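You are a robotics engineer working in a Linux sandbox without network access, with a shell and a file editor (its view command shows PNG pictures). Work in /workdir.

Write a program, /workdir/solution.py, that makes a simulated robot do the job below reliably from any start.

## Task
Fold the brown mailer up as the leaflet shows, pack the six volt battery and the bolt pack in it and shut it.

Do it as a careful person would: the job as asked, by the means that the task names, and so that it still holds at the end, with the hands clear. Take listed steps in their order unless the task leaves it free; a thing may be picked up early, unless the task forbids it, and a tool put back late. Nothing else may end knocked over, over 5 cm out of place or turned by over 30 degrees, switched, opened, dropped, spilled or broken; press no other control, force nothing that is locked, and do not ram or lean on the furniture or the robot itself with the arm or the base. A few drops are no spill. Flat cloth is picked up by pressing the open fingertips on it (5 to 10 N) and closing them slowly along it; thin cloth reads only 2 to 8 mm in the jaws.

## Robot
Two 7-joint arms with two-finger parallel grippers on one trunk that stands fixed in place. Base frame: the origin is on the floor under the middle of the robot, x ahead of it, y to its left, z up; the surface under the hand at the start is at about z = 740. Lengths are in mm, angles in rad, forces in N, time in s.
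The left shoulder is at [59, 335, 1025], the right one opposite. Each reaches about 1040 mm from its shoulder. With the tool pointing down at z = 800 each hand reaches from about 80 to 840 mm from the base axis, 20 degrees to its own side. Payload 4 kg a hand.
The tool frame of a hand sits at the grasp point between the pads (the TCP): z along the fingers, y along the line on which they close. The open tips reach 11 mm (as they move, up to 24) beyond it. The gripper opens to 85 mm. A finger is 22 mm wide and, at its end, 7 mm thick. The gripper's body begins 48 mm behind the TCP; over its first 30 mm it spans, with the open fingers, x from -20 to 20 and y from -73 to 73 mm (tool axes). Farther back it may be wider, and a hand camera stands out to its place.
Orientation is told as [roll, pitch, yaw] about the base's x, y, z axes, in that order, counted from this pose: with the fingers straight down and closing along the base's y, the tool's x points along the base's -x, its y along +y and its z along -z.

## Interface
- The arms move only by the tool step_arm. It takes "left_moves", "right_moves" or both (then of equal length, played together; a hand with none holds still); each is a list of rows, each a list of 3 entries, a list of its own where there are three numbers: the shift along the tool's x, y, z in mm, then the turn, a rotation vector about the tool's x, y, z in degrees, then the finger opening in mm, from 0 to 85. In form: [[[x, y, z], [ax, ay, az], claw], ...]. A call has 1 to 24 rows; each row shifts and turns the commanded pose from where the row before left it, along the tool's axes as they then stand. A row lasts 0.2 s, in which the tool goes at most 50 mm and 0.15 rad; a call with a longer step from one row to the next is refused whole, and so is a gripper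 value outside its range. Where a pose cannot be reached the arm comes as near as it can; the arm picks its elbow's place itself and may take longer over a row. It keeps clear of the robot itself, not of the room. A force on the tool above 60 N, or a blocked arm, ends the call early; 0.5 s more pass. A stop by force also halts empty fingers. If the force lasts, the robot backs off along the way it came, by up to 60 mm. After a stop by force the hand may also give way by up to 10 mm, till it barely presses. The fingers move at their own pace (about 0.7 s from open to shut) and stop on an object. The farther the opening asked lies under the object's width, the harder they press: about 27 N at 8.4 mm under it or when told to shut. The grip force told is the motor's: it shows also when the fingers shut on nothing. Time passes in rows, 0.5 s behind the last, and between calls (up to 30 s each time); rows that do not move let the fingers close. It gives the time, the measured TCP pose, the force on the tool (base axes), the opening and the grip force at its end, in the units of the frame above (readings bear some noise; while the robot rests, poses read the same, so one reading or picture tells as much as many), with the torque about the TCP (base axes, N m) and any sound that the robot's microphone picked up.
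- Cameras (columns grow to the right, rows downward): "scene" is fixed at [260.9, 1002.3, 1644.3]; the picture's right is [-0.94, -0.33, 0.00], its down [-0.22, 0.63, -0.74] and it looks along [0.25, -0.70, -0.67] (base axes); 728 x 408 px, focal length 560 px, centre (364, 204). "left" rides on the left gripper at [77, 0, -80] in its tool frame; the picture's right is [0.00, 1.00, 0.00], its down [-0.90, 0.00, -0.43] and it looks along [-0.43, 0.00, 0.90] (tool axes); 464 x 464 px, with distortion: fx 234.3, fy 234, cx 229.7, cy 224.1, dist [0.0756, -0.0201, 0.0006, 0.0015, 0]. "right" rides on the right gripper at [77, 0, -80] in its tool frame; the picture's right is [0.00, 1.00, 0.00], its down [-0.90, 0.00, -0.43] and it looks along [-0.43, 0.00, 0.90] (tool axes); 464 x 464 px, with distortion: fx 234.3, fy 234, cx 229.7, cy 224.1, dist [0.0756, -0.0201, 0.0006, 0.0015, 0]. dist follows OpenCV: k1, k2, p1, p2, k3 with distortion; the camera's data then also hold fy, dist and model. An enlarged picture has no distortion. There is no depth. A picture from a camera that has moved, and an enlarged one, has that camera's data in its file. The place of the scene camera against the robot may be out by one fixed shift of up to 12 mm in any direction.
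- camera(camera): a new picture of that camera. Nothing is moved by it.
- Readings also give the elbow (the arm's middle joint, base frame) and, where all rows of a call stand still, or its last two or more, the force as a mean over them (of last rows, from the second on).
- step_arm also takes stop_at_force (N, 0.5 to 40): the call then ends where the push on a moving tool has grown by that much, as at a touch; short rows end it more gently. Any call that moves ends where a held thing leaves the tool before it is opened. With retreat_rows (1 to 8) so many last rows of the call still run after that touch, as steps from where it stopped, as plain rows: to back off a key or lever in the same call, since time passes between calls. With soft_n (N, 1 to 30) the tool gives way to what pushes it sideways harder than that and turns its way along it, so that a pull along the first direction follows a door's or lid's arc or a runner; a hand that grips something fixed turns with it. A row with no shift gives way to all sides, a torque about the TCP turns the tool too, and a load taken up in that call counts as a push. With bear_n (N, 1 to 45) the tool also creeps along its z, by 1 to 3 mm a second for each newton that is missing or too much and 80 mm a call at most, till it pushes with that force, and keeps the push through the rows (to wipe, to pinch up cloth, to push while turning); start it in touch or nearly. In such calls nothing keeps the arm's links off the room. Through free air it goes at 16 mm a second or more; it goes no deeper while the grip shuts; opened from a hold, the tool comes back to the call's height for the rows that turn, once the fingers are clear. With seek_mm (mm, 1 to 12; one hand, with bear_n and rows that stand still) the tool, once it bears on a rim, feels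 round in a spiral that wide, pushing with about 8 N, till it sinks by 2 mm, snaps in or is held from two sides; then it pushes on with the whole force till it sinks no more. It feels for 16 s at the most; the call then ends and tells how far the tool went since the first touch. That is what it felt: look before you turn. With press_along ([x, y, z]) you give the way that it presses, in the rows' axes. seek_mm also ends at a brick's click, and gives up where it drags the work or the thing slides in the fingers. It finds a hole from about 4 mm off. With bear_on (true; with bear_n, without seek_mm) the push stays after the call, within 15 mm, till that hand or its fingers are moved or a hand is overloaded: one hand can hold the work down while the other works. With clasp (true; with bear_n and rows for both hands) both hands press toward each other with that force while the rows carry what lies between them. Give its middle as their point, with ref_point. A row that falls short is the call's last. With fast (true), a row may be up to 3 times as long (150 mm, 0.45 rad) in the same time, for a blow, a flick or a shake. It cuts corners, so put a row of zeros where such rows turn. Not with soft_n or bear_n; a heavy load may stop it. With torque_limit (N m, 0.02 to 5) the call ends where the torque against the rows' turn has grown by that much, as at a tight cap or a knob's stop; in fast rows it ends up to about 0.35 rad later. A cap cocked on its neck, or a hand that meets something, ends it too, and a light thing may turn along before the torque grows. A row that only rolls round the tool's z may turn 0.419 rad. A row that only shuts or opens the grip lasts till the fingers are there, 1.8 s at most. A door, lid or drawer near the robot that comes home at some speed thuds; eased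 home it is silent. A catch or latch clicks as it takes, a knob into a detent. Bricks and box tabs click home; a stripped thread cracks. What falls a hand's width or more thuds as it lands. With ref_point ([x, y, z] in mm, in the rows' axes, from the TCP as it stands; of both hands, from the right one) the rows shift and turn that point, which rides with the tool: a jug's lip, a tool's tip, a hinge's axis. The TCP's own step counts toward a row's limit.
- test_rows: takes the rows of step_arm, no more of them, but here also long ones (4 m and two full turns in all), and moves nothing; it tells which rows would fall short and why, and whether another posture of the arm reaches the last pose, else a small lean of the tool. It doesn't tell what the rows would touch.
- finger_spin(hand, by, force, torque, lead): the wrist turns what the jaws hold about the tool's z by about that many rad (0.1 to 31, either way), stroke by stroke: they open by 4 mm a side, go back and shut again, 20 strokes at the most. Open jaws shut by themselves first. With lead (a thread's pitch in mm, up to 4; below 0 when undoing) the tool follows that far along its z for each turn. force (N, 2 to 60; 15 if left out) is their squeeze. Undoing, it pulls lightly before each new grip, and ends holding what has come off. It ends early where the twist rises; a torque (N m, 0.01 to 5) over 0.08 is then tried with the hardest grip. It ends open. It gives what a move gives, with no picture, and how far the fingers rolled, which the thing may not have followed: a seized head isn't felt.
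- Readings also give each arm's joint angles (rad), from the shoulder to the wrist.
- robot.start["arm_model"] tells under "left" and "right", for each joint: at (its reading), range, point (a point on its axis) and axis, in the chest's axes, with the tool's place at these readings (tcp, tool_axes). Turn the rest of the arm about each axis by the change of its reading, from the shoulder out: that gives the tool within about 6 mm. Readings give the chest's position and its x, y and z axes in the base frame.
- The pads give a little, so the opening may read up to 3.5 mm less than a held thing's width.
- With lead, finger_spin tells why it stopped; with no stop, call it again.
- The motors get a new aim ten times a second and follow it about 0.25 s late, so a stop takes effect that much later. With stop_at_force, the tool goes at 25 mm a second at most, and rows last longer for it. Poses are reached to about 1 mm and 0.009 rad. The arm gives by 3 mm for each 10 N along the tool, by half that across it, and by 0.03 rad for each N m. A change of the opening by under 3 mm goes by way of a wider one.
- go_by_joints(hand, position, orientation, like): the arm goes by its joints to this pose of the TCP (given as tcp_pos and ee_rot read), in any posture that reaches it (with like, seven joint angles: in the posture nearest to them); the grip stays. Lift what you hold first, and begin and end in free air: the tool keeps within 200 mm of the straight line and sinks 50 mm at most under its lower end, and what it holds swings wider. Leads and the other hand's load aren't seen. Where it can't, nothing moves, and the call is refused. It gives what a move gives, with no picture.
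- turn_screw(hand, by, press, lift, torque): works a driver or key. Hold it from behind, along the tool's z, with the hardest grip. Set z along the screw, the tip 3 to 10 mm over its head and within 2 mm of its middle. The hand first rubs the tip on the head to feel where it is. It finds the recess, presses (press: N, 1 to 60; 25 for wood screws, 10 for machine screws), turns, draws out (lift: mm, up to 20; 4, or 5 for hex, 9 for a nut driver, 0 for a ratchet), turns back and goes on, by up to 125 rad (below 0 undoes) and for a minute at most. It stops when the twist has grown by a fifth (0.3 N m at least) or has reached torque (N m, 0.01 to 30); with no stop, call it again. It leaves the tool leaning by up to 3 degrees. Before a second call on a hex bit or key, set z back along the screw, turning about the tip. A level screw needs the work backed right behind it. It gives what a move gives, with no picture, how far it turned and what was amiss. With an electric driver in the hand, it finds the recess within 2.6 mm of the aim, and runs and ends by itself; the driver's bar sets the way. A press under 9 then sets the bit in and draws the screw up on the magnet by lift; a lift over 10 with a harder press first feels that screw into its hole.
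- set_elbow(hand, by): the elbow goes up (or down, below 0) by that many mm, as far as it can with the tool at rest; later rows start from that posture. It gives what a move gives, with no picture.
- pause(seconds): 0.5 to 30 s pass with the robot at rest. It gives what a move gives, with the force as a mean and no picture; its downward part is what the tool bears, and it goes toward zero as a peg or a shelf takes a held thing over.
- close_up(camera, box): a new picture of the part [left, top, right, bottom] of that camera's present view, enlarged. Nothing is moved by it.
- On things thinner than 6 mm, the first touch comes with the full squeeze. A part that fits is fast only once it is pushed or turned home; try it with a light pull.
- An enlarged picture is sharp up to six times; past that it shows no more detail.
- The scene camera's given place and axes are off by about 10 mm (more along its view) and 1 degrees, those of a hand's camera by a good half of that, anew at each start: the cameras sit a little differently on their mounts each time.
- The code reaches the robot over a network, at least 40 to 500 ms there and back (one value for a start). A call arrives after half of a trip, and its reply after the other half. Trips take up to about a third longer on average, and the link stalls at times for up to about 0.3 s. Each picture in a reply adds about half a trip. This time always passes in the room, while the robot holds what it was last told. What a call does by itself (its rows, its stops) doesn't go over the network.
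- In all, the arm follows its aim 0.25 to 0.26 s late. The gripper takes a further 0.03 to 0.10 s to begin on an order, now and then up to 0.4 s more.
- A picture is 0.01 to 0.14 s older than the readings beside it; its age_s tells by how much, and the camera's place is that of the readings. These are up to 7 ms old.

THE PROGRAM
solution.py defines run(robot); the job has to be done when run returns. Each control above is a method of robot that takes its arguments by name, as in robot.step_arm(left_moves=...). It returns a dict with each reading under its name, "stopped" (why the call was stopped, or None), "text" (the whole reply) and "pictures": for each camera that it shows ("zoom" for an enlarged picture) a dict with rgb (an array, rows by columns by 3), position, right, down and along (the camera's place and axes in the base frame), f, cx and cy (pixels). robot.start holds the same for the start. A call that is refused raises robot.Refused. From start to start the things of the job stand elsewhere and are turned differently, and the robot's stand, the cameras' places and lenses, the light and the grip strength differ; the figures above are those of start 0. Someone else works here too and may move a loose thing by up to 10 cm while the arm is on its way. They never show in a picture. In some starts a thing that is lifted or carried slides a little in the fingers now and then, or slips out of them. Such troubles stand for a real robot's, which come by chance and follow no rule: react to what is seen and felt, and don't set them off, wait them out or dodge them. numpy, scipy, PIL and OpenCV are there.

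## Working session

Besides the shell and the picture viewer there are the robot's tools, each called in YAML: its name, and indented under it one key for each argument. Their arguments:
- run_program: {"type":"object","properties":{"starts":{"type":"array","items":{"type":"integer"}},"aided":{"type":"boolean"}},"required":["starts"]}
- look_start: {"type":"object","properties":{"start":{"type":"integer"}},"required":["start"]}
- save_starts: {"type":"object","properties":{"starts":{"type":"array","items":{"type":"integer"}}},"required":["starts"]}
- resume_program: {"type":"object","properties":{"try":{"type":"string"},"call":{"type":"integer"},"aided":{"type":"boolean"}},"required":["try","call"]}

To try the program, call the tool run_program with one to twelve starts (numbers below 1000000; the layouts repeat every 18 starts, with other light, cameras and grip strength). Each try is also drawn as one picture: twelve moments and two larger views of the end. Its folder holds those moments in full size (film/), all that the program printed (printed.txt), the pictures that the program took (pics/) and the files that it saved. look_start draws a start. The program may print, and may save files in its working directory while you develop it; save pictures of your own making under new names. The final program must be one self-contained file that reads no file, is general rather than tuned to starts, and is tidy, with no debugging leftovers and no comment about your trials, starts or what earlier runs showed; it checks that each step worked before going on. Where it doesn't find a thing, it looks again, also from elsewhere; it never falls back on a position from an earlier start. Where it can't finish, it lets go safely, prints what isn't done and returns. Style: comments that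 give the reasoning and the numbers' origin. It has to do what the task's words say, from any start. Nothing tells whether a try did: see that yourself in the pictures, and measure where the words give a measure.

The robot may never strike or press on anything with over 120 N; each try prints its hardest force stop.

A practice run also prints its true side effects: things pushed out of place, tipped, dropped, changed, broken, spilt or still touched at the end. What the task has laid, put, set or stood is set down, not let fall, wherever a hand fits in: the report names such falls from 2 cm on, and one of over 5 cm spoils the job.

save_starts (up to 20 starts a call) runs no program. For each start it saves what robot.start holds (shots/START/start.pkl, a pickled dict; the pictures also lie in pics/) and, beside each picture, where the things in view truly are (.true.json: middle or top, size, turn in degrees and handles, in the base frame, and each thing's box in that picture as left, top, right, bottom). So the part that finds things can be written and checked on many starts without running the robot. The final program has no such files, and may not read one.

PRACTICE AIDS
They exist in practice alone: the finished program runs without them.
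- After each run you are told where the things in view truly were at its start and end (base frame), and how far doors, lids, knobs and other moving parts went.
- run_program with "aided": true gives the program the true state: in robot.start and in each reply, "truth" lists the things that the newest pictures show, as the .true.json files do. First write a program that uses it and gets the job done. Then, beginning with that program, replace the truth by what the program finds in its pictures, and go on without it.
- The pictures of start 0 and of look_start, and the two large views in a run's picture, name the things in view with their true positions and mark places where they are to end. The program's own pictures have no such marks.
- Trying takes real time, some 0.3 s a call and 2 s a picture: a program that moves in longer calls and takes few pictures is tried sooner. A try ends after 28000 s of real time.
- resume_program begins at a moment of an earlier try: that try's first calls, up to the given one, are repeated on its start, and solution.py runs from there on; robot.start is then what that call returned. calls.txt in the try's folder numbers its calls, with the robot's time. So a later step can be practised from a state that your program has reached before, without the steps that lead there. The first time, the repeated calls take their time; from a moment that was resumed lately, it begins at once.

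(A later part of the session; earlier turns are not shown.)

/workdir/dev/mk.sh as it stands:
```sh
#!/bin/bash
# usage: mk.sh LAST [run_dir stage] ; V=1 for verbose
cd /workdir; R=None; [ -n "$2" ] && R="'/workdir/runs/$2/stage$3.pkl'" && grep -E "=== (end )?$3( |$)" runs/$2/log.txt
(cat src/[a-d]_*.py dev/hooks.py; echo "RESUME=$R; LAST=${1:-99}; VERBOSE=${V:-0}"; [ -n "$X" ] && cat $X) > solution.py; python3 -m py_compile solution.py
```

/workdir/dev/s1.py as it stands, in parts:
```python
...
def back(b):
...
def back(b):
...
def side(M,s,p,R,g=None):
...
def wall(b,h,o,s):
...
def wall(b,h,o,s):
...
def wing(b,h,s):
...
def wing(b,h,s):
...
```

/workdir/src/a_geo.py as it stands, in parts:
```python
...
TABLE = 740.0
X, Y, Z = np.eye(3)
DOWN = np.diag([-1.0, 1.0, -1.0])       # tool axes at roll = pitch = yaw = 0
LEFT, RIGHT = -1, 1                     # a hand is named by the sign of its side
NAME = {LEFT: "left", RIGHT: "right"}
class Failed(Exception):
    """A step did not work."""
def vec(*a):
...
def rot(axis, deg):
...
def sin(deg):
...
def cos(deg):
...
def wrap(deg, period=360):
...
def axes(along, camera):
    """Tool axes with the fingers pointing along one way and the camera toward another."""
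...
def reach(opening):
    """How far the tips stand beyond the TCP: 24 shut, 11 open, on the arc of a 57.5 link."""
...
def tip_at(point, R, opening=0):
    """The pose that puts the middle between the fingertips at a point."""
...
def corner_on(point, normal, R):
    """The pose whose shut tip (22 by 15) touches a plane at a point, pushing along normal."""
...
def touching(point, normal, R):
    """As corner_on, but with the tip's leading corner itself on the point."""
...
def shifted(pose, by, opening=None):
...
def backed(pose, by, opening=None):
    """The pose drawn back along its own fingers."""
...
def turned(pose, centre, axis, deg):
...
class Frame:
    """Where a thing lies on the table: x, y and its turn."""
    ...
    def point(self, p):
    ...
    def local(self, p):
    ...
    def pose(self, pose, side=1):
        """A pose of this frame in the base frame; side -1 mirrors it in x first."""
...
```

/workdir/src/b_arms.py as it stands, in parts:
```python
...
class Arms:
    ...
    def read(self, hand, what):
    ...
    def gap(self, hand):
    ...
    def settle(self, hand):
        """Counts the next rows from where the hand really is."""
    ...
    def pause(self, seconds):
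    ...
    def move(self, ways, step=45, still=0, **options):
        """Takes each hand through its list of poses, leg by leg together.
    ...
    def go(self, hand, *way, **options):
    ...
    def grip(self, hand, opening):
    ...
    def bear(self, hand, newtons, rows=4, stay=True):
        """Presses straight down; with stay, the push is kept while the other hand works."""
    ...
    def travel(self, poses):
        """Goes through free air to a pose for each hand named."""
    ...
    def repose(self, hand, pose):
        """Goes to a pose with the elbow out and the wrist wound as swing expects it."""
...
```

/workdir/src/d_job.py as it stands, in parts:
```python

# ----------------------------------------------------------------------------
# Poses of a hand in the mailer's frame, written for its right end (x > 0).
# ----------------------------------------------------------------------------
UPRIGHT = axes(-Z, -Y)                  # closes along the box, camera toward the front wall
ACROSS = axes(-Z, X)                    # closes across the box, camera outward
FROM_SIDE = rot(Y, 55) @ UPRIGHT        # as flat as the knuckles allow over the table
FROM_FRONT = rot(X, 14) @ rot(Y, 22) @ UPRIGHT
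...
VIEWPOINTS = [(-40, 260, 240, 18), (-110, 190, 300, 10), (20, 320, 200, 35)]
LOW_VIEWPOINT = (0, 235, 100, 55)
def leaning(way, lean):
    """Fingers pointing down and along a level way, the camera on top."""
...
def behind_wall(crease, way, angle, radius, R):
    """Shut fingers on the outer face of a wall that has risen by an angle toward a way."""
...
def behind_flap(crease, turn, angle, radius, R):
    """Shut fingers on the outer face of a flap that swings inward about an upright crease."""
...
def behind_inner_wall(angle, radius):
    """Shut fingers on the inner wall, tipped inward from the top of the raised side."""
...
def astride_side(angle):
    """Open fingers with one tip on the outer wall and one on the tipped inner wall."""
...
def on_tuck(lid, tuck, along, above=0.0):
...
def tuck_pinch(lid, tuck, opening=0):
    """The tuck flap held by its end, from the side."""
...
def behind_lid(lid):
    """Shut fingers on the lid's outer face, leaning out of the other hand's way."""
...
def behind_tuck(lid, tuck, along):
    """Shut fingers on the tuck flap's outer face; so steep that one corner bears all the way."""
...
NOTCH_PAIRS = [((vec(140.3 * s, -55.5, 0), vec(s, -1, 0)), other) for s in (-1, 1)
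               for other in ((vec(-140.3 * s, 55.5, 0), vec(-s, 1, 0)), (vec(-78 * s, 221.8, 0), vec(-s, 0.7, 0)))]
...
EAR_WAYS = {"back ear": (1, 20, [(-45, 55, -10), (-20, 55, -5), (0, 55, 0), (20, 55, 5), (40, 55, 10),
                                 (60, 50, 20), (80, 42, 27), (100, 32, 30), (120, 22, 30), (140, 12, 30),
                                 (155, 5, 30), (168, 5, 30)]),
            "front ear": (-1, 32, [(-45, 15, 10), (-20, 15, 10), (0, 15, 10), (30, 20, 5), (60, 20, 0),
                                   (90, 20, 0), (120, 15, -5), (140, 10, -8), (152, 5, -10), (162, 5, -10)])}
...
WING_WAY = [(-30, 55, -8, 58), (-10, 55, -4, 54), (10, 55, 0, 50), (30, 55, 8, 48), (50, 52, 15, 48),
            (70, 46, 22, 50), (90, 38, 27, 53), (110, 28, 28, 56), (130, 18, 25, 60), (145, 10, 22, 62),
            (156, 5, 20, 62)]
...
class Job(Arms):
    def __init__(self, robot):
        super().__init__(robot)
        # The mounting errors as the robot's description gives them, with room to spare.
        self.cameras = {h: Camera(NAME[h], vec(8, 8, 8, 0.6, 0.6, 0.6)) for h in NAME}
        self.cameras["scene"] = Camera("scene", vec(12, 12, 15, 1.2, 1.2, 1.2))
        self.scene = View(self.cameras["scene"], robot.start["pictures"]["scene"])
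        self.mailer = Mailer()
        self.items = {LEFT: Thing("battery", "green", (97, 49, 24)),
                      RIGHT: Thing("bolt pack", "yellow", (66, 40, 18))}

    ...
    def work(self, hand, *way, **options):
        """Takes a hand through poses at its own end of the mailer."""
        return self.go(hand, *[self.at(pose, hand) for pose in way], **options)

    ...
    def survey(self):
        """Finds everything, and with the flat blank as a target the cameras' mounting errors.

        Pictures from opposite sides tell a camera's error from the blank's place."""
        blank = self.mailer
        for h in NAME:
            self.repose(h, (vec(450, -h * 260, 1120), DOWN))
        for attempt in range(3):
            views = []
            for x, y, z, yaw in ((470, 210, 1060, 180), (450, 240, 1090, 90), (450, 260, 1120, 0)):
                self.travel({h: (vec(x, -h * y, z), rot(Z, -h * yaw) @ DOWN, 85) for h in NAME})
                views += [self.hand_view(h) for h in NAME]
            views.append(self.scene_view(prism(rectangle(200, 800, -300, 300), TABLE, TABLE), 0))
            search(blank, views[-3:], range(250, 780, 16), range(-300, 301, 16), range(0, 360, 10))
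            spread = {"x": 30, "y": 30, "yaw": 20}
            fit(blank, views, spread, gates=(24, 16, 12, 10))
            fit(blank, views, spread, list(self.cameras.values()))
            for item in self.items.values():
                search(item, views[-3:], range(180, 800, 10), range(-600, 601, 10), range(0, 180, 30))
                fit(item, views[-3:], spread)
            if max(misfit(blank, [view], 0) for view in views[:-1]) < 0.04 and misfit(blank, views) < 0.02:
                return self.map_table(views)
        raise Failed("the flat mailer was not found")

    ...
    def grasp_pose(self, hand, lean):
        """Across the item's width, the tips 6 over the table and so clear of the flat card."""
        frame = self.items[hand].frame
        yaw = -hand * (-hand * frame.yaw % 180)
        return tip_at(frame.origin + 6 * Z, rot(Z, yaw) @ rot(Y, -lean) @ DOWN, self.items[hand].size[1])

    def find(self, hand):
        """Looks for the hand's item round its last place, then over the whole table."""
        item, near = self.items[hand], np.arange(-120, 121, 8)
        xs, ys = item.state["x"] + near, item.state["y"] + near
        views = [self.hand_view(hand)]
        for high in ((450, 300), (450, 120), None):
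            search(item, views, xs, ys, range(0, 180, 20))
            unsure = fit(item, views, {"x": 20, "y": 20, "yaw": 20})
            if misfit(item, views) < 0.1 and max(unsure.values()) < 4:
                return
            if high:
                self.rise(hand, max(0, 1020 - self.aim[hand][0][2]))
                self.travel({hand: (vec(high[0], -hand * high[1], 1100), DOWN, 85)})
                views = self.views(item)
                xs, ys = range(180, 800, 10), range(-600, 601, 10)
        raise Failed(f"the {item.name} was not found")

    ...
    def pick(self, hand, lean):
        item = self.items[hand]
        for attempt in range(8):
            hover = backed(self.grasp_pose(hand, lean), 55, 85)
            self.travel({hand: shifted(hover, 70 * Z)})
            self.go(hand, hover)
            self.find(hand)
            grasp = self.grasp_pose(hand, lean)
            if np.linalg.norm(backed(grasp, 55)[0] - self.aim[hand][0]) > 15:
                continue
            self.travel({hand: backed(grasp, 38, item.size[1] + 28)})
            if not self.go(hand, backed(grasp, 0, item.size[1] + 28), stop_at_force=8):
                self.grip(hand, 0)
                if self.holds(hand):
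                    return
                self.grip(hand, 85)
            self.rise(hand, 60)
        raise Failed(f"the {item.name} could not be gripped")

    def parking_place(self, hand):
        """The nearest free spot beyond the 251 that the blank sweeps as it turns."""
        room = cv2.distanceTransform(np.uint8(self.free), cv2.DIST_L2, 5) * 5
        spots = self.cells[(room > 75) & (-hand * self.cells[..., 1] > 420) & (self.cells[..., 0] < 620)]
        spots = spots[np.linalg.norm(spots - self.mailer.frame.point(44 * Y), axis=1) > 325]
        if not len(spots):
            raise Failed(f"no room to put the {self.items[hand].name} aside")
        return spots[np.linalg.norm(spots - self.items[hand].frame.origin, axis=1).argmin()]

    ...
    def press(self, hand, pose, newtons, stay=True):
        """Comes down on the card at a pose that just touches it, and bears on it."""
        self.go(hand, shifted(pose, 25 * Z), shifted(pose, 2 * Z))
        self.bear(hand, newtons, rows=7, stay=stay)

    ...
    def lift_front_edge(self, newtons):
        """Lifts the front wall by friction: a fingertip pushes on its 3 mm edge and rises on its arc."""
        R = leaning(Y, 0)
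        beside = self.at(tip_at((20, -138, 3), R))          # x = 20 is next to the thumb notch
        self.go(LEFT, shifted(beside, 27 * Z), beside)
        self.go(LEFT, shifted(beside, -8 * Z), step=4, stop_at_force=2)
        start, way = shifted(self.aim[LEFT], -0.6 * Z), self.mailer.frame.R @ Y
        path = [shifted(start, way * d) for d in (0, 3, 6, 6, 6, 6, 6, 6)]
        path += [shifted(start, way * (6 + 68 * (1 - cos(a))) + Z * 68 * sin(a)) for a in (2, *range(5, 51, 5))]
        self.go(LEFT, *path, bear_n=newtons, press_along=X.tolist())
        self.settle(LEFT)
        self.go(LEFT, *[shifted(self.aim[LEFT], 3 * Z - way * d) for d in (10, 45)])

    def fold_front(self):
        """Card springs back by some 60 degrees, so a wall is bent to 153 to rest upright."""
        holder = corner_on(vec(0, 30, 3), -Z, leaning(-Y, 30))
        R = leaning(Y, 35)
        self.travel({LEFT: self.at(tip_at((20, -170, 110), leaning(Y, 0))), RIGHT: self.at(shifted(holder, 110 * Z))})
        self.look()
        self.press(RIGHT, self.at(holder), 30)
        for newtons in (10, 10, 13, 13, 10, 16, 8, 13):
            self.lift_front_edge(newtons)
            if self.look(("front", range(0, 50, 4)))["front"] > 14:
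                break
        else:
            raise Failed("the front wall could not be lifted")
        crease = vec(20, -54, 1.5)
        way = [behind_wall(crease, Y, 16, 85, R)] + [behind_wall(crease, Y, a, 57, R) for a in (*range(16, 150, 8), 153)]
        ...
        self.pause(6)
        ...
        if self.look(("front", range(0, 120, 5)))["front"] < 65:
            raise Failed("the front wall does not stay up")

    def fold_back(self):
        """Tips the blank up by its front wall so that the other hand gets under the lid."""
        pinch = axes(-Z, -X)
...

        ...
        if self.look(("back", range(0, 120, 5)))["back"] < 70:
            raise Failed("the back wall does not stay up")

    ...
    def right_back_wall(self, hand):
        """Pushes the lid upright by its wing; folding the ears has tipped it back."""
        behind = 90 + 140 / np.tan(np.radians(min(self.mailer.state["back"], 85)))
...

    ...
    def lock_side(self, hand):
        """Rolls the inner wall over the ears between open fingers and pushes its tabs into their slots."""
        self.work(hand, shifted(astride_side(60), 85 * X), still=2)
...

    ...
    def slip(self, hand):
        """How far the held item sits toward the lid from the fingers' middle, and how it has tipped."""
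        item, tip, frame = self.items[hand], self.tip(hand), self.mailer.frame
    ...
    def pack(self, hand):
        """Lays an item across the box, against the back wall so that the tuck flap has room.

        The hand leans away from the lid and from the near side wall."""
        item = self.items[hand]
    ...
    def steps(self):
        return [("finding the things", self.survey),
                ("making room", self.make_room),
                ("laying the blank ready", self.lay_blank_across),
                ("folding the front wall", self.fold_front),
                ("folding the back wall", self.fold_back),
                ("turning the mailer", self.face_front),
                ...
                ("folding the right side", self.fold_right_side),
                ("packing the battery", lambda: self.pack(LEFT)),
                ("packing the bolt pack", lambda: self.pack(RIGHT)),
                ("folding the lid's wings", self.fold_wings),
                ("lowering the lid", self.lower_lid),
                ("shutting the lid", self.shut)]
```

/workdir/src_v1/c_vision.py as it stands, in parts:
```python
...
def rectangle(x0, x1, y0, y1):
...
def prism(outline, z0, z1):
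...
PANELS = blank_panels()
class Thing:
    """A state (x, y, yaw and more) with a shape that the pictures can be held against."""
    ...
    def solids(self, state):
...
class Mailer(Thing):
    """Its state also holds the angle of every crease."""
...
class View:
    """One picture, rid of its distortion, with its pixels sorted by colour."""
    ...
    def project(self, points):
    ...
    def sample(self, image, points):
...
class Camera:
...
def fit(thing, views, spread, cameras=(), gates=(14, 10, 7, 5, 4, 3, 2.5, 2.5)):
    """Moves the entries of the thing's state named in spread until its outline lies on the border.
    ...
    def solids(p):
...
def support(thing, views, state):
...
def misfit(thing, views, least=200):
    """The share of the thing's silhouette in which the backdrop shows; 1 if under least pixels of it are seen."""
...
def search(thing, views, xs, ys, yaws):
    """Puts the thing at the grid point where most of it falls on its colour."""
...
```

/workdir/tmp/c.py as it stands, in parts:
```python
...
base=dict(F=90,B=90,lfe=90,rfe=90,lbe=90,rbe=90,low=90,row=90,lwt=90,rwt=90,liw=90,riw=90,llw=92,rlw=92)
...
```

```bash
cd /workdir; python3 - <<'E'
s=open('src/d_job.py').read()
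a=s.index('# ----------------------------------------------------------------------------\n# The job')
open('src/d_job.py','w').write(s[:a].rstrip()+'\n')
E
git mv 2>/dev/null; mv src/d_job.py src/d_poses.py
cat > src/e_job.py <<'E'


# ----------------------------------------------------------------------------
# The job. Each step begins and ends with free hands, skips what is done already
# and raises Failed if its result is not seen, felt or heard, so it can be repeated.
# ----------------------------------------------------------------------------

class Job(Arms):
    def __init__(self, robot):
        super().__init__(robot)
        # The mounting errors as the robot's description gives them, with room to spare.
        self.cameras = {h: Camera(NAME[h], vec(8, 8, 8, 0.6, 0.6, 0.6)) for h in NAME}
        self.cameras["scene"] = Camera("scene", vec(12, 12, 15, 1.2, 1.2, 1.2))
        self.scene = View(self.cameras["scene"], robot.start["pictures"]["scene"])
        self.mailer = Mailer()
        self.items = {LEFT: Thing("battery", "green", (97, 49, 24)),
                      RIGHT: Thing("bolt pack", "yellow", (66, 40, 18))}
        self.cells = self.free = self.far_edge = None
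        self.locked = set()

    def at(self, pose, side=1):
        return self.mailer.frame.pose(pose, side)

    def work(self, hand, *way, **options):
        """Takes a hand through poses at its own end of the mailer."""
        return self.go(hand, *[self.at(pose, hand) for pose in way], **options)

    def rise(self, hand, by, opening=None):
        self.go(hand, shifted(self.aim[hand], by * Z, opening))

    def press(self, hand, pose, newtons):
        """Comes down on the card at a pose that just touches it, and bears on it."""
        self.go(hand, shifted(pose, 25 * Z), shifted(pose, 2 * Z))
        self.bear(hand, newtons, rows=7)

    def pinch(self, hand, way, thickness):
        """Brings the open fingers round some card and shuts them on it."""
        if self.work(hand, *way, stop_at_force=8):
            raise Failed("the fingers met something on their way")
        if not 0.45 * thickness < self.grip(hand, 0) < thickness + 4:
            raise Failed("the fingers missed the card")

    def let_go(self, hand):
        """Frees a hand and draws it back along its fingers, then up over the walls."""
        if self.carrying == hand:
            self.set_down(hand)
        self.settle(hand)
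        if self.aim[hand][2] == 0 and self.gap(hand) > 1.2:
            self.grip(hand, min(85, self.gap(hand) + 32))
            self.settle(hand)
        if self.tip(hand)[2] < TABLE + 190 or np.linalg.norm((self.tip(hand) - self.mailer.frame.origin)[:2]) < 170:
            clear = backed(self.aim[hand], 90)
            self.go(hand, clear, shifted(clear, max(0, TABLE + 160 - clear[0][2]) * Z))

    # ---- looking ----

    def viewpoint(self, hand, ahead, out, up, lean):
        tip = self.mailer.frame.origin + vec(ahead, -hand * out, up)
        return tip_at(tip, rot(X, hand * lean) @ DOWN, 60)

    def watch(self, hand):
        self.travel({hand: self.viewpoint(hand, *VIEWPOINTS[0])})

    def hand_view(self, hand):
        name = NAME[hand]
        return View(self.cameras[hand], self.robot.camera(camera=name)["pictures"][name])

    def scene_view(self, points, margin):
        pixels = self.scene.project(points)[0]
        box = np.clip([pixels.min(axis=0) - margin, pixels.max(axis=0) + margin], 0, self.scene.size)
        picture = self.robot.close_up(camera="scene", box=box.astype(int).ravel().tolist())["pictures"]["zoom"]
        return View(self.cameras["scene"], picture)

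    def views(self, thing):
        corners = np.vstack(thing.solids(thing.state))
        return [self.hand_view(h) for h in NAME] + [self.scene_view(corners, 20)]

    def look(self, *doubts):
        """Updates the mailer from new pictures. A doubt maps creases to the angles they may have."""
        mailer, state, known = self.mailer, self.mailer.state, dict(self.mailer.state)
        spread = dict.fromkeys(PANELS, 3) | {crease: 12 for doubt in doubts for crease in doubt}
        spread |= {(name, h): 0.5 for name in SIDE for h in self.locked}
        spread |= {"x": 10, "y": 10, "yaw": 5, "base": 0.01}
        views = self.views(mailer)
        for moved in (False, True):
            if moved:
                near = np.arange(-130, 131, 8)
                search(mailer, views, state["x"] + near, state["y"] + near, state["yaw"] + np.arange(-48, 49, 6))
            for doubt in doubts:
                # A flap that is hidden keeps its expected angle: each degree off costs 8 pixels.
                guesses = [{}] + [dict(zip(doubt, angles)) for angles in product(*doubt.values())]
                state.update(max(guesses, key=lambda guess: support(mailer, views, state | guess)
                                 - 8 * sum(abs(angle - state[crease]) for crease, angle in guess.items())))
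            fit(mailer, views, spread)
            if misfit(mailer, views) < 0.02:
                return state
            state.update(known)
        raise Failed("the mailer does not look as expected")

    def all_doubts(self):
        doubts = [{"front": range(0, 120, 10)}, {"back": range(0, 120, 10)}, LID_DOUBT]
        for h in NAME:
            doubts.append({("wing", h): FLAP_ANGLES})
            if h not in self.locked:
                doubts += [side_doubt(h)] + [{(ear, h): FLAP_ANGLES} for ear in EAR_WAYS]
        return doubts

    def inspect(self, *doubts, first=VIEWPOINTS[0]):
        """Lets go and looks, if need be from other places too."""
        for h in NAME:
            self.let_go(h)
        for place in (first, *VIEWPOINTS):
            self.travel({h: self.viewpoint(h, *place) for h in NAME})
            try:
                return self.look(*doubts)
            except Failed:
                doubts = self.all_doubts()
        raise Failed("the mailer was not found again")

    def survey(self):
        """Finds everything, and with the flat blank as a target the cameras' mounting errors.

        Pictures from opposite sides tell a camera's error from the blank's place."""
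        blank, views = self.mailer, []
        for h in NAME:
            self.repose(h, (vec(450, -h * 260, 1120), DOWN))
        for x, y, z, yaw in ((470, 210, 1060, 180), (450, 240, 1090, 90), (450, 260, 1120, 0)):
            self.travel({h: (vec(x, -h * y, z), rot(Z, -h * yaw) @ DOWN, 85) for h in NAME})
            views += [self.hand_view(h) for h in NAME]
        views.append(self.scene_view(prism(rectangle(200, 800, -300, 300), TABLE, TABLE), 0))
        search(blank, views[-3:], range(250, 780, 16), range(-300, 301, 16), range(0, 360, 10))
        spread = {"x": 30, "y": 30, "yaw": 20}
        fit(blank, views, spread, gates=(24, 16, 12, 10))
        fit(blank, views, spread, list(self.cameras.values()))
        if max(misfit(blank, [view], 0) for view in views[:-1]) > 0.04 or misfit(blank, views) > 0.02:
            raise Failed("the flat mailer was not found")
        for item in self.items.values():
            search(item, views[-3:], range(180, 800, 10), range(-600, 601, 10), range(0, 180, 30))
            fit(item, views[-3:], spread)
        self.map_table(views)

    def map_table(self, views):
        """Notes the free table and the foot of the leaflet's stand."""
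        self.cells = np.moveaxis(np.mgrid[100:900:5, -640:640:5, TABLE:TABLE + 1][..., 0], 0, 2)
        free = np.any([view.sample(view.table | np.any(list(view.mask.values()), axis=0), self.cells)
                       for view in views], axis=0)
        # Closing takes out the dark rims and labels of the things themselves.
        self.free = cv2.morphologyEx(np.uint8(free), cv2.MORPH_CLOSE, np.ones((3, 3), np.uint8)) > 0
        for item in self.items.values():
            self.free |= np.linalg.norm(self.cells - item.frame.origin, axis=2) < 60
        x, middle = self.cells[:, 0, 0], self.free[:, abs(self.cells[0, :, 1]) < 300].mean(axis=1)
        near_edge = x[np.argmax(middle > 0.8)]
        self.far_edge = x[np.argmax((middle < 0.85) & (x > near_edge + 300) | (x == x[-1]))]

    # ---- the two things to pack ----

    def grasp_pose(self, hand, lean):
        """Across the item's width, the tips 6 over the table and so clear of the flat card."""
        frame = self.items[hand].frame
        yaw = -hand * (-hand * frame.yaw % 180)
        return tip_at(frame.origin + 6 * Z, rot(Z, yaw) @ rot(Y, -lean) @ DOWN, self.items[hand].size[1])

    def find(self, hand):
        """Looks for the hand's item round its last place, then over the whole table."""
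        item, near = self.items[hand], np.arange(-120, 121, 8)
        item.state.update(z=0, pitch=0)
        xs, ys = item.state["x"] + near, item.state["y"] + near
        views = [self.hand_view(hand)]
        for high in ((450, 300), (450, 120), None):
            search(item, views, xs, ys, range(0, 180, 20))
            unsure = fit(item, views, {"x": 20, "y": 20, "yaw": 20})
            if misfit(item, views) < 0.1 and max(unsure.values()) < 4:
                return
            if high:
                self.rise(hand, max(0, 1020 - self.aim[hand][0][2]))
                self.travel({hand: (vec(high[0], -hand * high[1], 1100), DOWN, 85)})
                views = self.views(item)
                xs, ys = range(180, 800, 10), range(-600, 601, 10)
        raise Failed(f"the {item.name} was not found")

    def holds(self, hand):
        return abs(self.gap(hand) - self.items[hand].size[1]) < 7

    def pick(self, hand, lean):
        item = self.items[hand]
        for attempt in range(6):
            hover = backed(self.grasp_pose(hand, lean), 55, 85)
            self.travel({hand: shifted(hover, 70 * Z)})
            self.go(hand, hover)
            self.find(hand)
            grasp = self.grasp_pose(hand, lean)
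            if np.linalg.norm(backed(grasp, 55)[0] - self.aim[hand][0]) > 15:
                continue
            self.travel({hand: backed(grasp, 38, item.size[1] + 28)})
            if not self.go(hand, backed(grasp, 0, item.size[1] + 28), stop_at_force=8):
                self.grip(hand, 0)
                if self.holds(hand):
                    self.carrying = hand
                    return
                self.grip(hand, 85)
            self.rise(hand, 60)
        raise Failed(f"the {item.name} could not be gripped")

    def set_down(self, hand):
        """Lowers the item, if it is still held, until it bears on something, and opens."""
        item, tip = self.items[hand], self.tip(hand)
        if self.holds(hand):
            self.go(hand, shifted(self.aim[hand], (TABLE + 4 - tip[2]) * Z), stop_at_force=3)
        self.carrying = None
        self.grip(hand, item.size[1] + 12)
        item.state.update(x=tip[0], y=tip[1])

    def parking_place(self, hand):
        """The nearest free spot beyond the 251 that the blank sweeps as it turns."""
        room = cv2.distanceTransform(np.uint8(self.free), cv2.DIST_L2, 5) * 5
        spots = self.cells[(room > 75) & (-hand * self.cells[..., 1] > 420) & (self.cells[..., 0] < 620)]
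        spots = spots[np.linalg.norm(spots - self.mailer.frame.point(44 * Y), axis=1) > 325]
        if not len(spots):
            raise Failed(f"no room to put the {self.items[hand].name} aside")
        return spots[np.linalg.norm(spots - self.items[hand].frame.origin, axis=1).argmin()]

    def put_aside(self, hand):
        """Carries an item just over the card to where the folding doesn't reach."""
        item, spot = self.items[hand], self.parking_place(hand)
        if np.linalg.norm(spot - item.frame.origin) < 30:
            return
        self.pick(hand, 0)
        self.rise(hand, 10)
        self.travel({hand: shifted(tip_at(spot + 16 * Z, rot(Z, -hand * 20) @ DOWN, item.size[1]), 0, 0)})
        self.set_down(hand)
        self.rise(hand, 90, 85)
        self.find(hand)
        if np.linalg.norm(spot - item.frame.origin) > 30:
            raise Failed(f"the {item.name} is not where it was put")

    # ---- placing the mailer ----

    def lay(self, goal):
        """Brings the mailer to a frame, unless it is near enough."""
        for attempt in range(6):
            frame = self.mailer.frame
            if abs(wrap(goal.yaw - frame.yaw)) < 8 and np.linalg.norm(goal.origin - frame.origin) < 25:
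                return
            if self.mailer.state["front"] > 60:
                self.drag(goal)
            elif self.mailer.state["front"] < 8:
                self.slide(goal)
            else:
                return
            self.inspect()
        raise Failed("the mailer could not be turned")

    def lay_across(self):
        """With the front wall to the left, each hand meets one long wall from its own side."""
        self.lay(Frame(min(480, self.far_edge - 275), 44, 180))

    def lay_facing(self):
        """With the front wall to the robot, each hand has one end of the box."""
        self.lay(Frame(min(470, self.far_edge - 240), 0, -90))

    def slide(self, goal):
        """Slides the flat blank round toward a frame, as far as one stroke goes.

        Card slips under a fingertip as easily as on the table, so it is caged by two opposite
        notches. It turns about the middle of its enclosing circle, 44 behind that of the base."""
        frame = self.mailer.frame
        need, end = wrap(goal.yaw - frame.yaw), goal.point(44 * Y)
        shift = end - frame.point(44 * Y)
        # The line between the hands stays within 55 degrees of the shoulders'.
        strokes = []
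        for pair in NOTCH_PAIRS:
            right, left = sorted(pair, key=lambda notch: frame.point(notch[0])[1])
            line = frame.R @ (left[0] - right[0])
            slant = np.degrees(np.arctan2(-line[0], line[1]))
            if abs(slant) < 55:
                turn = np.clip(need, -55 - slant, 55 - slant)
                strokes.append((abs(turn) - abs(slant) / 100, turn, {LEFT: left, RIGHT: right}))
        _, turn, notches = max(strokes, key=lambda stroke: stroke[0])

        def tips(clear):
            return {h: frame.point(corner + clear * way) for h, (corner, way) in notches.items()}

        R = {h: rot(Z, -h * 20) @ DOWN for h in NAME}
        self.travel({h: tip_at(p + 90 * Z, R[h]) for h, p in tips(19).items()})
        self.move({h: [tip_at(p + 4 * Z, R[h])] for h, p in tips(19).items()})
        self.move({h: [self.aim[h]] for h in NAME}, still=8, bear_n=2.5)
        # A tip's corners reach 13.3 from its middle.
        ways = {}
        for h, p in tips(13).items():
            caged = vec(*p[:2], self.aim[h][0][2])
            arc = [end + rot(Z, a) @ (caged + shift - end) for a in np.linspace(0, turn, int(abs(turn) / 5) + 2)]
            ways[h] = [(point, R[h], 0) for point in [caged] + arc]
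        self.move(ways, step=20, bear_n=2.5)
        for h in NAME:
            self.settle(h)
        self.move({h: [shifted(self.aim[h], 200 * Z)] for h in NAME})
        place = end - rot(Z, frame.yaw + turn) @ (44 * Y)
        self.mailer.state.update(x=place[0], y=place[1], yaw=frame.yaw + turn)

    def drag(self, goal):
        """Takes the mailer to a frame by a wall, lifted just off the table."""
        self.hold(LEFT)
        frame, held = self.mailer.frame, self.aim[LEFT]
        turn, shift = wrap(goal.yaw - frame.yaw), goal.origin - frame.origin
        way = [shifted(turned(held, frame.origin, Z, turn * t), shift * t + Z) for t in np.linspace(0, 1, 14)]
        self.go(LEFT, *way, shifted(way[-1], -Z), step=25)
        self.mailer.state.update(zip(("x", "y", "yaw"), goal.xyt))

    def hold(self, hand, lean=0):
        """Pinches the hand's own side wall once that is locked, till then the front wall near it."""
        if hand in self.locked:
            pinch = backed(tip_at((90, -10, 38), rot(X, lean) @ UPRIGHT, 10), 0, 40)
            way, thickness = [backed(pinch, 90), backed(pinch, 50), pinch], 9.5
        else:
            spots = (85, -62, 150), (60, -62, 90), (55, -58, 36), (55, -54, 36)
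            way, thickness = [tip_at(p, rot(Y, 20) @ ACROSS, 50) for p in spots], 3
        self.travel({hand: self.at(way[0], hand)})
        self.look()
        self.work(hand, way[1])
        self.pinch(hand, way[2:], thickness)
        self.look()

    # ---- front and back wall ----

    def lift_front_edge(self, newtons):
        """Lifts the front wall by friction: a fingertip pushes on its 3 mm edge and rises on its arc."""
        beside = self.at(tip_at((20, -138, 3), leaning(Y, 0)))          # x = 20 is next to the thumb notch
        self.go(LEFT, shifted(beside, 27 * Z), beside)
        self.go(LEFT, shifted(beside, -8 * Z), step=4, stop_at_force=2)
        start, way = shifted(self.aim[LEFT], -0.6 * Z), self.mailer.frame.R @ Y
        path = [shifted(start, way * d) for d in (0, 3, 6, 6, 6, 6, 6, 6)]
        path += [shifted(start, way * (6 + 68 * (1 - cos(a))) + Z * 68 * sin(a)) for a in (2, *range(5, 51, 5))]
        self.go(LEFT, *path, bear_n=newtons, press_along=X.tolist())
        self.settle(LEFT)
        self.go(LEFT, *[shifted(self.aim[LEFT], 3 * Z - way * d) for d in (10, 45)])

    def fold_front(self):
        """Card springs back by some 60 degrees, so a wall is bent to 153 to rest upright."""
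        state, pushes = self.mailer.state, [10, 10, 13, 13, 10, 16]
        if state["front"] > 65:
            return
        self.inspect()
        self.lay_across()
        holder = corner_on(vec(0, 30, 3), -Z, leaning(-Y, 30))
        self.travel({LEFT: self.at(tip_at((20, -170, 110), leaning(Y, 0))), RIGHT: self.at(shifted(holder, 110 * Z))})
        self.look()
        self.press(RIGHT, self.at(holder), 30)
        while state["front"] < 14:
            if not pushes:
                raise Failed("the front wall could not be lifted")
            self.lift_front_edge(pushes.pop(0))
            self.look({"front": range(0, 50, 4)})
        crease, R = vec(20, -54, 1.5), leaning(Y, 35)
        way = [(16, 85)] + [(angle, 57) for angle in (*range(16, 150, 8), 153)]
        self.go(LEFT, *[self.at(behind_wall(crease, Y, angle, radius, R)) for angle, radius in way])
        self.pause(6)
        self.go(LEFT, *[self.at(behind_wall(crease, Y, angle, 57, R)) for angle in range(140, 60, -10)])
        self.move({h: [shifted(self.aim[h], 90 * Z)] for h in NAME})
        state.update(front=85)
        if self.inspect({"front": range(0, 120, 5)})["front"] < 65:
            raise Failed("the front wall does not stay up")

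    def fold_back(self):
        """Tips the blank up by its front wall so that the other hand gets under the lid."""
        state, pinch, under = self.mailer.state, axes(-Z, -X), leaning(-Y, 85)
        if state["back"] > 70:
            return
        self.lay_across()
        self.travel({LEFT: self.at(tip_at((0, -57, 115), pinch, 45)), RIGHT: self.at(tip_at((-45, 320, 130), under))})
        self.look()
        self.move({LEFT: [self.at(tip_at((0, -57, 85), pinch, 45))], RIGHT: [self.at(tip_at((-45, 320, 70), under))]})
        self.pinch(LEFT, [tip_at((0, -55, 33), axes(-Z, X), 45)], 3)
        held = self.mailer.frame.local(self.aim[LEFT][0]), pinch, 0

        def tipped(angle, lift):
            return self.at(shifted(turned(held, -55 * Y, X, angle), lift * Z))

        def fold(*way, **options):
            self.go(RIGHT, *[self.at(behind_wall(vec(-60, 54, 1.5), -Y, angle, radius, leaning(-Y, lean)))
                             for angle, radius, lean in way], **options)

        self.go(LEFT, *[tipped(a, 1.2 * a) for a in np.linspace(7.25, 58, 8)], still=2)
        if self.gap(LEFT) < 1.2:
            raise Failed("the blank slipped out of the fingers")
        self.go(RIGHT, self.at(tip_at((-45, 200, 70), under)))
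        self.go(LEFT, tipped(50, 20), tipped(35, 1))
        self.grip(LEFT, 45)
        # The far inner wall is the only flat card that the folding lid never sweeps.
        self.go(LEFT, backed(self.aim[LEFT], 60),
                *[self.at(tip_at(p, pinch, 72)) for p in ((-60, -90, 130), (-202, 0, 130), (-202, 0, 40))])
        self.press(LEFT, self.at(tip_at((-202, 0, 3), pinch, 72)), 35)
        fold((35, 165, 85), (50, 150, 85), (65, 120, 80), (80, 90, 75), (90, 57, 70), (105, 57, 65),
             (120, 57, 65), (135, 57, 65), step=25)
        # From here on the push itself keeps the base flat, so it can be seen how far it has slid.
        state.update(back=125, front=75)
        self.look({"back": range(80, 150, 5)})
        fold(*[(angle, 57, 65) for angle in (140, 147, 153, 158)])
        state.update(back=150)
        self.look({"back": range(120, 160, 5)})
        self.pause(25)
        fold(*[(angle, 57, 70) for angle in range(140, 69, -10)])
        self.go(RIGHT, shifted(self.aim[RIGHT], self.mailer.frame.R @ vec(0, 100, 30)))
        state.update(back=85)
        if self.inspect({"back": range(0, 120, 5)})["back"] < 70:
            raise Failed("the back wall does not stay up")

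    # ---- ears and sides ----

    def fold_ears(self, hand):
        state = self.mailer.state
        ears = [ear for ear in EAR_WAYS if state[ear, hand] < 60]
        if not ears:
            return
        self.lay_facing()
        self.hold(-hand)
        for ear in ears:
            turn, z, leans = EAR_WAYS[ear]
            way = [behind_flap(vec(90, 54 * turn, z), turn, angle, 35, rot(X, front) @ rot(Y, out) @ UPRIGHT)
                   for angle, out, front in leans]
            self.work(hand, backed(way[0], 110))
            self.work(hand, *way, step=20)
            self.pause(8)
            middle = vec(35, 0, way[-1][0][2] + 5)
            self.work(hand, (middle, way[-1][1], 0), (middle + vec(0, -20, 110), UPRIGHT, 0))
            state[ear, hand] = 92
        self.watch(hand)
        self.inspect(*[{(ear, hand): FLAP_ANGLES} for ear in ears])
        if min(state[ear, hand] for ear in ears) < 60:
            raise Failed("an ear does not stay in")

    def right_back_wall(self, hand):
        """Pushes the lid upright by its wing; folding the ears has tipped it back."""
        behind = 90 + 140 / np.tan(np.radians(self.mailer.state["back"]))
        self.work(hand, *[tip_at(p, FROM_SIDE) for p in ((185, 0, 150), (185, behind, 140), (120, behind, 140))])
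        self.work(hand, tip_at((120, 58, 140), FROM_SIDE), step=15)
        self.work(hand, *[tip_at(p, FROM_SIDE) for p in ((120, 80, 140), (200, 80, 140), (200, 0, 150))])

    def raise_side(self, hand):
        """The other hand tips the box until a finger fits under the side, which is then stood up."""
        frame, state, held, crease = self.mailer.frame, self.mailer.state, self.aim[-hand], vec(93.3, 0, 1.5)
        # Once the side is bent at its top, only the outer wall (68 long) gives a hold.
        radius = 120 if state["top", hand] + state["inner", hand] < 30 else 58
        self.work(hand, *[tip_at(p, FROM_SIDE) for p in ((215, 0, 170), (265, 0, 60), (255, 0, 14))])
        self.go(-hand, turned(held, frame.point(-94 * hand * X), frame.R @ Y, -11 * hand))
        self.work(hand, tip_at((92 + radius, 0, 14), FROM_SIDE))
        self.move({hand: [self.at(behind_wall(crease, -X, 22, radius, FROM_SIDE), hand)], -hand: [held]})
        self.bear(-hand, 12)
        state["outer", hand] = 20
        if self.look({("outer", hand): range(0, 40, 4)})["outer", hand] < 8:
            raise Failed("the finger did not get under the side")
        self.work(hand, *[behind_wall(crease, -X, a, radius, FROM_SIDE) for a in (35, 50, 65, 80)],
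                  *[behind_inner_wall(a, 50) for a in range(0, 111, 15)], step=20)
        self.work(hand, behind_inner_wall(75, 55), behind_inner_wall(45, 55), tip_at((170, 0, 120), FROM_SIDE))
        state.update({("outer", hand): 48, ("top", hand): 45, ("inner", hand): 5})

    def lock_side(self, hand):
        """Rolls the inner wall over the ears between open fingers and pushes its tabs into their slots."""
        self.work(hand, shifted(astride_side(60), 85 * X), still=2)
        self.look(side_doubt(hand))
        self.work(hand, astride_side(60), step=20)
        self.bear(-hand, 28)
        self.work(hand, *[astride_side(a) for a in range(75, 151, 15)], step=20)
        self.mailer.state.update({(name, hand): 90 for name in SIDE})
        for opening, z in ((26, 18), (22, 21), (18, 25), (14, 29), (10, 33), (5, 35), (0, 38)):
            self.work(hand, tip_at((95 - max(opening, 10) / 2, 0, z), UPRIGHT, opening))
        # The pinch sets the tabs over the slots, but slips before they click; that takes a push on the top.
        self.work(hand, tip_at((90, 0, 20), UPRIGHT), step=6)
        self.grip(hand, 40)
        self.work(hand, tip_at((90, 0, 100), UPRIGHT, 40))
        self.work(hand, tip_at((89, 0, 90), UPRIGHT), tip_at((89, 0, 76), UPRIGHT))
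        self.bear(hand, 20, rows=6, stay=False)

    def fold_side(self, hand):
        state, clicks = self.mailer.state, self.clicks
        self.fold_ears(hand)
        self.lay_facing()
        self.hold(-hand)
        if state["back"] < 85 and state["outer", hand] < 35:
            self.right_back_wall(hand)
        if state["outer", hand] < 35:
            self.raise_side(hand)
        self.lock_side(hand)
        self.inspect(side_doubt(hand))
        if self.clicks == clicks or state["outer", hand] < 80:
            raise Failed("the tabs did not click home")
        self.locked.add(hand)
        state.update({(name, hand): 90 for name in SIDE})

    # ---- packing ----

    def slip(self, hand):
        """How far the held item sits toward the lid from the fingers' middle, and how it has tipped."""
        item, tip, frame = self.items[hand], self.tip(hand), self.mailer.frame
        item.state.update(x=tip[0], y=tip[1], z=tip[2] - TABLE - 6, yaw=frame.yaw + 90, pitch=0)
        fit(item, [self.hand_view(hand)], {"x": 10, "y": 1, "z": 3, "pitch": 8}, gates=(30, 20, 14, 10, 7, 5, 4, 3))
        return frame.local(item.frame.origin)[1] - frame.local(tip)[1], item.state["pitch"]

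    def lies_inside(self, hand):
        """Whether the item is seen on the box's floor, clear of the tuck flap and the wings."""
        item, frame = self.items[hand], self.mailer.frame
        self.travel({hand: self.at(tip_at((25, -10, 150), UPRIGHT, 85), hand)})
        views, middle = [self.hand_view(hand)], frame.origin
        item.state.update(z=3, pitch=0)
        search(item, views, middle[0] + np.arange(-32, 33, 4), middle[1] + np.arange(-64, 65, 4), range(0, 180, 15))
        fit(item, views, {"x": 10, "y": 10, "yaw": 10})
        corners = frame.local(item.solids(item.state)[0])
        return misfit(item, views) < 0.35 and corners[:, 1].min() > -49.5 and abs(corners[:, 0]).max() < 78

    def pack(self, hand):
        """Lays an item across the box, against the back wall so that the tuck flap has room.

        The hand leans away from the lid and from the near side wall."""
        item = self.items[hand]
        x, lean = {LEFT: (25, 5), RIGHT: (42, 14)}[hand]
        level = rot(X, 8) @ UPRIGHT
        R, width = rot(Y, -lean) @ level, item.size[1]

        def carried(point, R):
            return shifted(tip_at(point, R, width), 0, 0)

        self.lay_facing()
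        self.pick(hand, 8)
        self.rise(hand, 12)
        self.travel({hand: self.at(carried((215, 0, 18), level), hand)})
        self.work(hand, carried((200, -10, 100), level))
        self.look()
        off, pitch = self.slip(hand)
        y, z = 1 - off, 9 + sin(lean) * width / 2
        self.work(hand, carried((x, y - 10, 100), R), carried((x, y, 88), R))
        self.work(hand, carried((x, y, z + 12), R), carried((x, y + 4, z + 6), R), carried((x, y + 4, z - 4), R),
                  stop_at_force=3)
        if self.tip(hand)[2] - TABLE > z + 10 or not self.holds(hand):
            raise Failed(f"the {item.name} did not reach the floor of the box")
        self.carrying = None
        self.grip(hand, width + 8)
        self.settle(hand)
        self.go(hand, backed(self.aim[hand], 130))
        self.inspect()
        inside = self.lies_inside(hand)
        self.watch(hand)
        if not inside:
            raise Failed(f"the {item.name} does not lie well in the box")

    # ---- the lid ----

    def fold_wing(self, hand):
        state = self.mailer.state
        if state["wing", hand] > 75:
            return
        way = [behind_flap(vec(82, y, 115), 1, angle, 38, rot(X, front) @ rot(Y, out) @ UPRIGHT)
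               for angle, out, front, y in WING_WAY]
        self.lay_facing()
        self.hold(-hand, 30)
        self.bear(-hand, 20)
        self.work(hand, (vec(215, 0, 170), way[0][1], 0), backed(way[0], 70), way[0])
        self.work(hand, *way, step=20)
        self.pause(4)
        self.work(hand, (vec(25, 20, way[-1][0][2] + 5), way[-1][1], 0), (vec(20, -50, 220), UPRIGHT, 0))
        state["wing", hand] = 92
        self.watch(hand)
        if self.inspect({("wing", hand): FLAP_ANGLES})["wing", hand] < 75:
            raise Failed("the wing does not stay in")

    def lower_lid(self):
        """Bends the tuck flap by its end and lowers the lid with it onto the other hand's finger.

        The pinch ends at 96 degrees, where its inner finger meets the wing."""
        state = self.mailer.state
        lid, tuck = state["lid"], state["tuck"]
        self.hold(LEFT, 30 if lid < 20 else 0)
        self.bear(LEFT, 20)
        self.travel({RIGHT: self.at(shifted(tuck_pinch(lid, tuck, 40), 110 * X))})
        self.look({"lid": np.arange(-10, 11, 5) + lid, "tuck": np.arange(-10, 11, 5) + tuck})
        lid, tuck = state["lid"], state["tuck"]
        self.work(RIGHT, shifted(tuck_pinch(lid, tuck, 40), 35 * X))
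        self.pinch(RIGHT, [tuck_pinch(lid, tuck, 40)], 3)
        if lid > 20:
            # A lid that was down before gets its spring back by being opened wide.
            self.work(RIGHT, *[tuck_pinch(a, tuck) for a in np.linspace(lid, -15, 10)], tuck_pinch(0, tuck))
        self.work(RIGHT, *[tuck_pinch(0, a) for a in np.linspace(tuck, 96, 13)])
        self.let_go(LEFT)
        self.watch(LEFT)
        state.update(lid=0, tuck=92)
        self.look({"tuck": range(60, 110, 5)})
        self.work(RIGHT, *[tuck_pinch(a, 96) for a in np.linspace(0, 50, 8)])
        state.update(lid=50)
        self.look({"lid": range(30, 70, 5)})
        self.travel({LEFT: self.at(backed(behind_lid(50), 70), LEFT)})
        self.work(LEFT, behind_lid(50))
        self.grip(RIGHT, 14)
        self.go(RIGHT, backed(self.aim[RIGHT], 60), shifted(backed(self.aim[RIGHT], 130, 0), 60 * Z))

    def tuck_in(self):
        """Bends the flap on until its edge is inside the front wall, and lowers the lid behind it.

        With a lid of 105 and a flap of 61 that takes 107 degrees; 113 leaves 6 mm to spare."""
        state = self.mailer.state
        self.travel({RIGHT: self.at(shifted(behind_tuck(50, 55, 50), vec(30, 0, 45)))})
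        state.update(tuck=55)
        self.look({"tuck": range(30, 100, 5)}, {"lid": range(40, 65, 5)})
        self.work(RIGHT, *[behind_tuck(50, a, along) for a, along in ((55, 50), (75, 48), (95, 46), (113, 44))], step=10)
        state.update(tuck=112)
        self.look({"tuck": range(80, 125, 5)}, {"lid": range(40, 65, 5)})
        way = (50, 113, 44), (56, 113, 42), (61, 112, 37), (66, 110, 30)
        self.move({LEFT: [self.at(behind_lid(lid), LEFT) for lid, _, _ in way],
                   RIGHT: [self.at(behind_tuck(*angles)) for angles in way]}, step=6)
        self.go(RIGHT, shifted(self.aim[RIGHT], self.mailer.frame.R @ vec(0, -25, 5)), step=8)
        state.update(lid=66, tuck=103)
        self.look({"tuck": range(60, 125, 5)}, {"lid": range(50, 80, 5)})
        if on_tuck(state["lid"], state["tuck"], 61)[1] < -66:
            raise Failed("the tuck flap missed the box")

    def shut(self):
        state = self.mailer.state
        if state["lid"] < 64:
            self.lay_facing()
            self.lower_lid()
            self.tuck_in()
        else:
            self.travel({LEFT: self.at(backed(behind_lid(state["lid"]), 70), LEFT),
                         RIGHT: self.at(shifted(behind_tuck(66, 110, 30), vec(0, -25, 40)))})
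        self.work(LEFT, *[behind_lid(a) for a in np.linspace(min(state["lid"], 90), 90, 6)], step=8)
        self.bear(LEFT, 10, rows=6)
        # On its way down the flap has pushed the front wall out a little.
        upright = touching(vec(18, -55, 60), vec(0, 1, -1), FROM_FRONT)
        self.work(RIGHT, shifted(upright, -18 * Y), upright, shifted(upright, -18 * Y), step=6)
        self.rise(LEFT, 6)
        state.update(lid=90, tuck=90)
        # Only from low down does a lid that stands ajar show over the side walls.
        if self.inspect(LID_DOUBT, first=LOW_VIEWPOINT)["lid"] < 86:
            raise Failed("the lid does not stay shut")

    def steps(self):
        return [("finding the things", self.survey),
                ("putting the battery aside", lambda: self.put_aside(LEFT)),
                ("putting the bolt pack aside", lambda: self.put_aside(RIGHT)),
                ("folding the front wall", self.fold_front),
                ("folding the back wall", self.fold_back),
                ("folding the right ears", lambda: self.fold_ears(RIGHT)),
                ("folding the left ears", lambda: self.fold_ears(LEFT)),
                ("locking the left side", lambda: self.fold_side(LEFT)),
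                ("locking the right side", lambda: self.fold_side(RIGHT)),
                ("packing the battery", lambda: self.pack(LEFT)),
                ("packing the bolt pack", lambda: self.pack(RIGHT)),
                ("folding the left wing", lambda: self.fold_wing(LEFT)),
                ("folding the right wing", lambda: self.fold_wing(RIGHT)),
                ("shutting the lid", self.shut)]

    def recover(self):
        """After a failed step: frees the hands and finds out how the mailer is now."""
        try:
            if self.free is not None:
                self.inspect(*self.all_doubts())
        except (Failed, self.robot.Refused) as why:
            print(f"while letting go: {why}")

    def complete(self, name, step):
        for attempt in range(5):
            try:
                step()
                return True
            except (Failed, self.robot.Refused) as why:
                print(f"{name}: {why}")
                self.recover()
        return False


def run(robot):
    job = Job(robot)
    steps = job.steps()
    for done, (name, step) in enumerate(steps):
        if not job.complete(name, step):
            print("Not done: " + ", ".join(name for name, _ in steps[done:]) + ".")
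            return
    print("The mailer is folded, packed and shut.")
E
cat >> src/d_poses.py <<'E'

# What a crease may be at when a look is to tell.
SIDE = ("outer", "top", "inner")
FLAP_ANGLES = range(-40, 131, 10)
LID_DOUBT = {"lid": (0, 20, 35, 50, 60, 70, 80, 90), "tuck": (0, 45, 60, 75, 90, 105)}


def side_doubt(hand):
    return {("outer", hand): range(0, 91, 15), ("top", hand): (0, 45, 90), ("inner", hand): (0, 30, 60, 90)}
E
sed -i 's/src\/\[a-d\]_/src\/[a-e]_/' dev/mk.sh; sed -i "s/'d_job'/'d_poses'/" tmp/c.py
```

```text
(no output)
```

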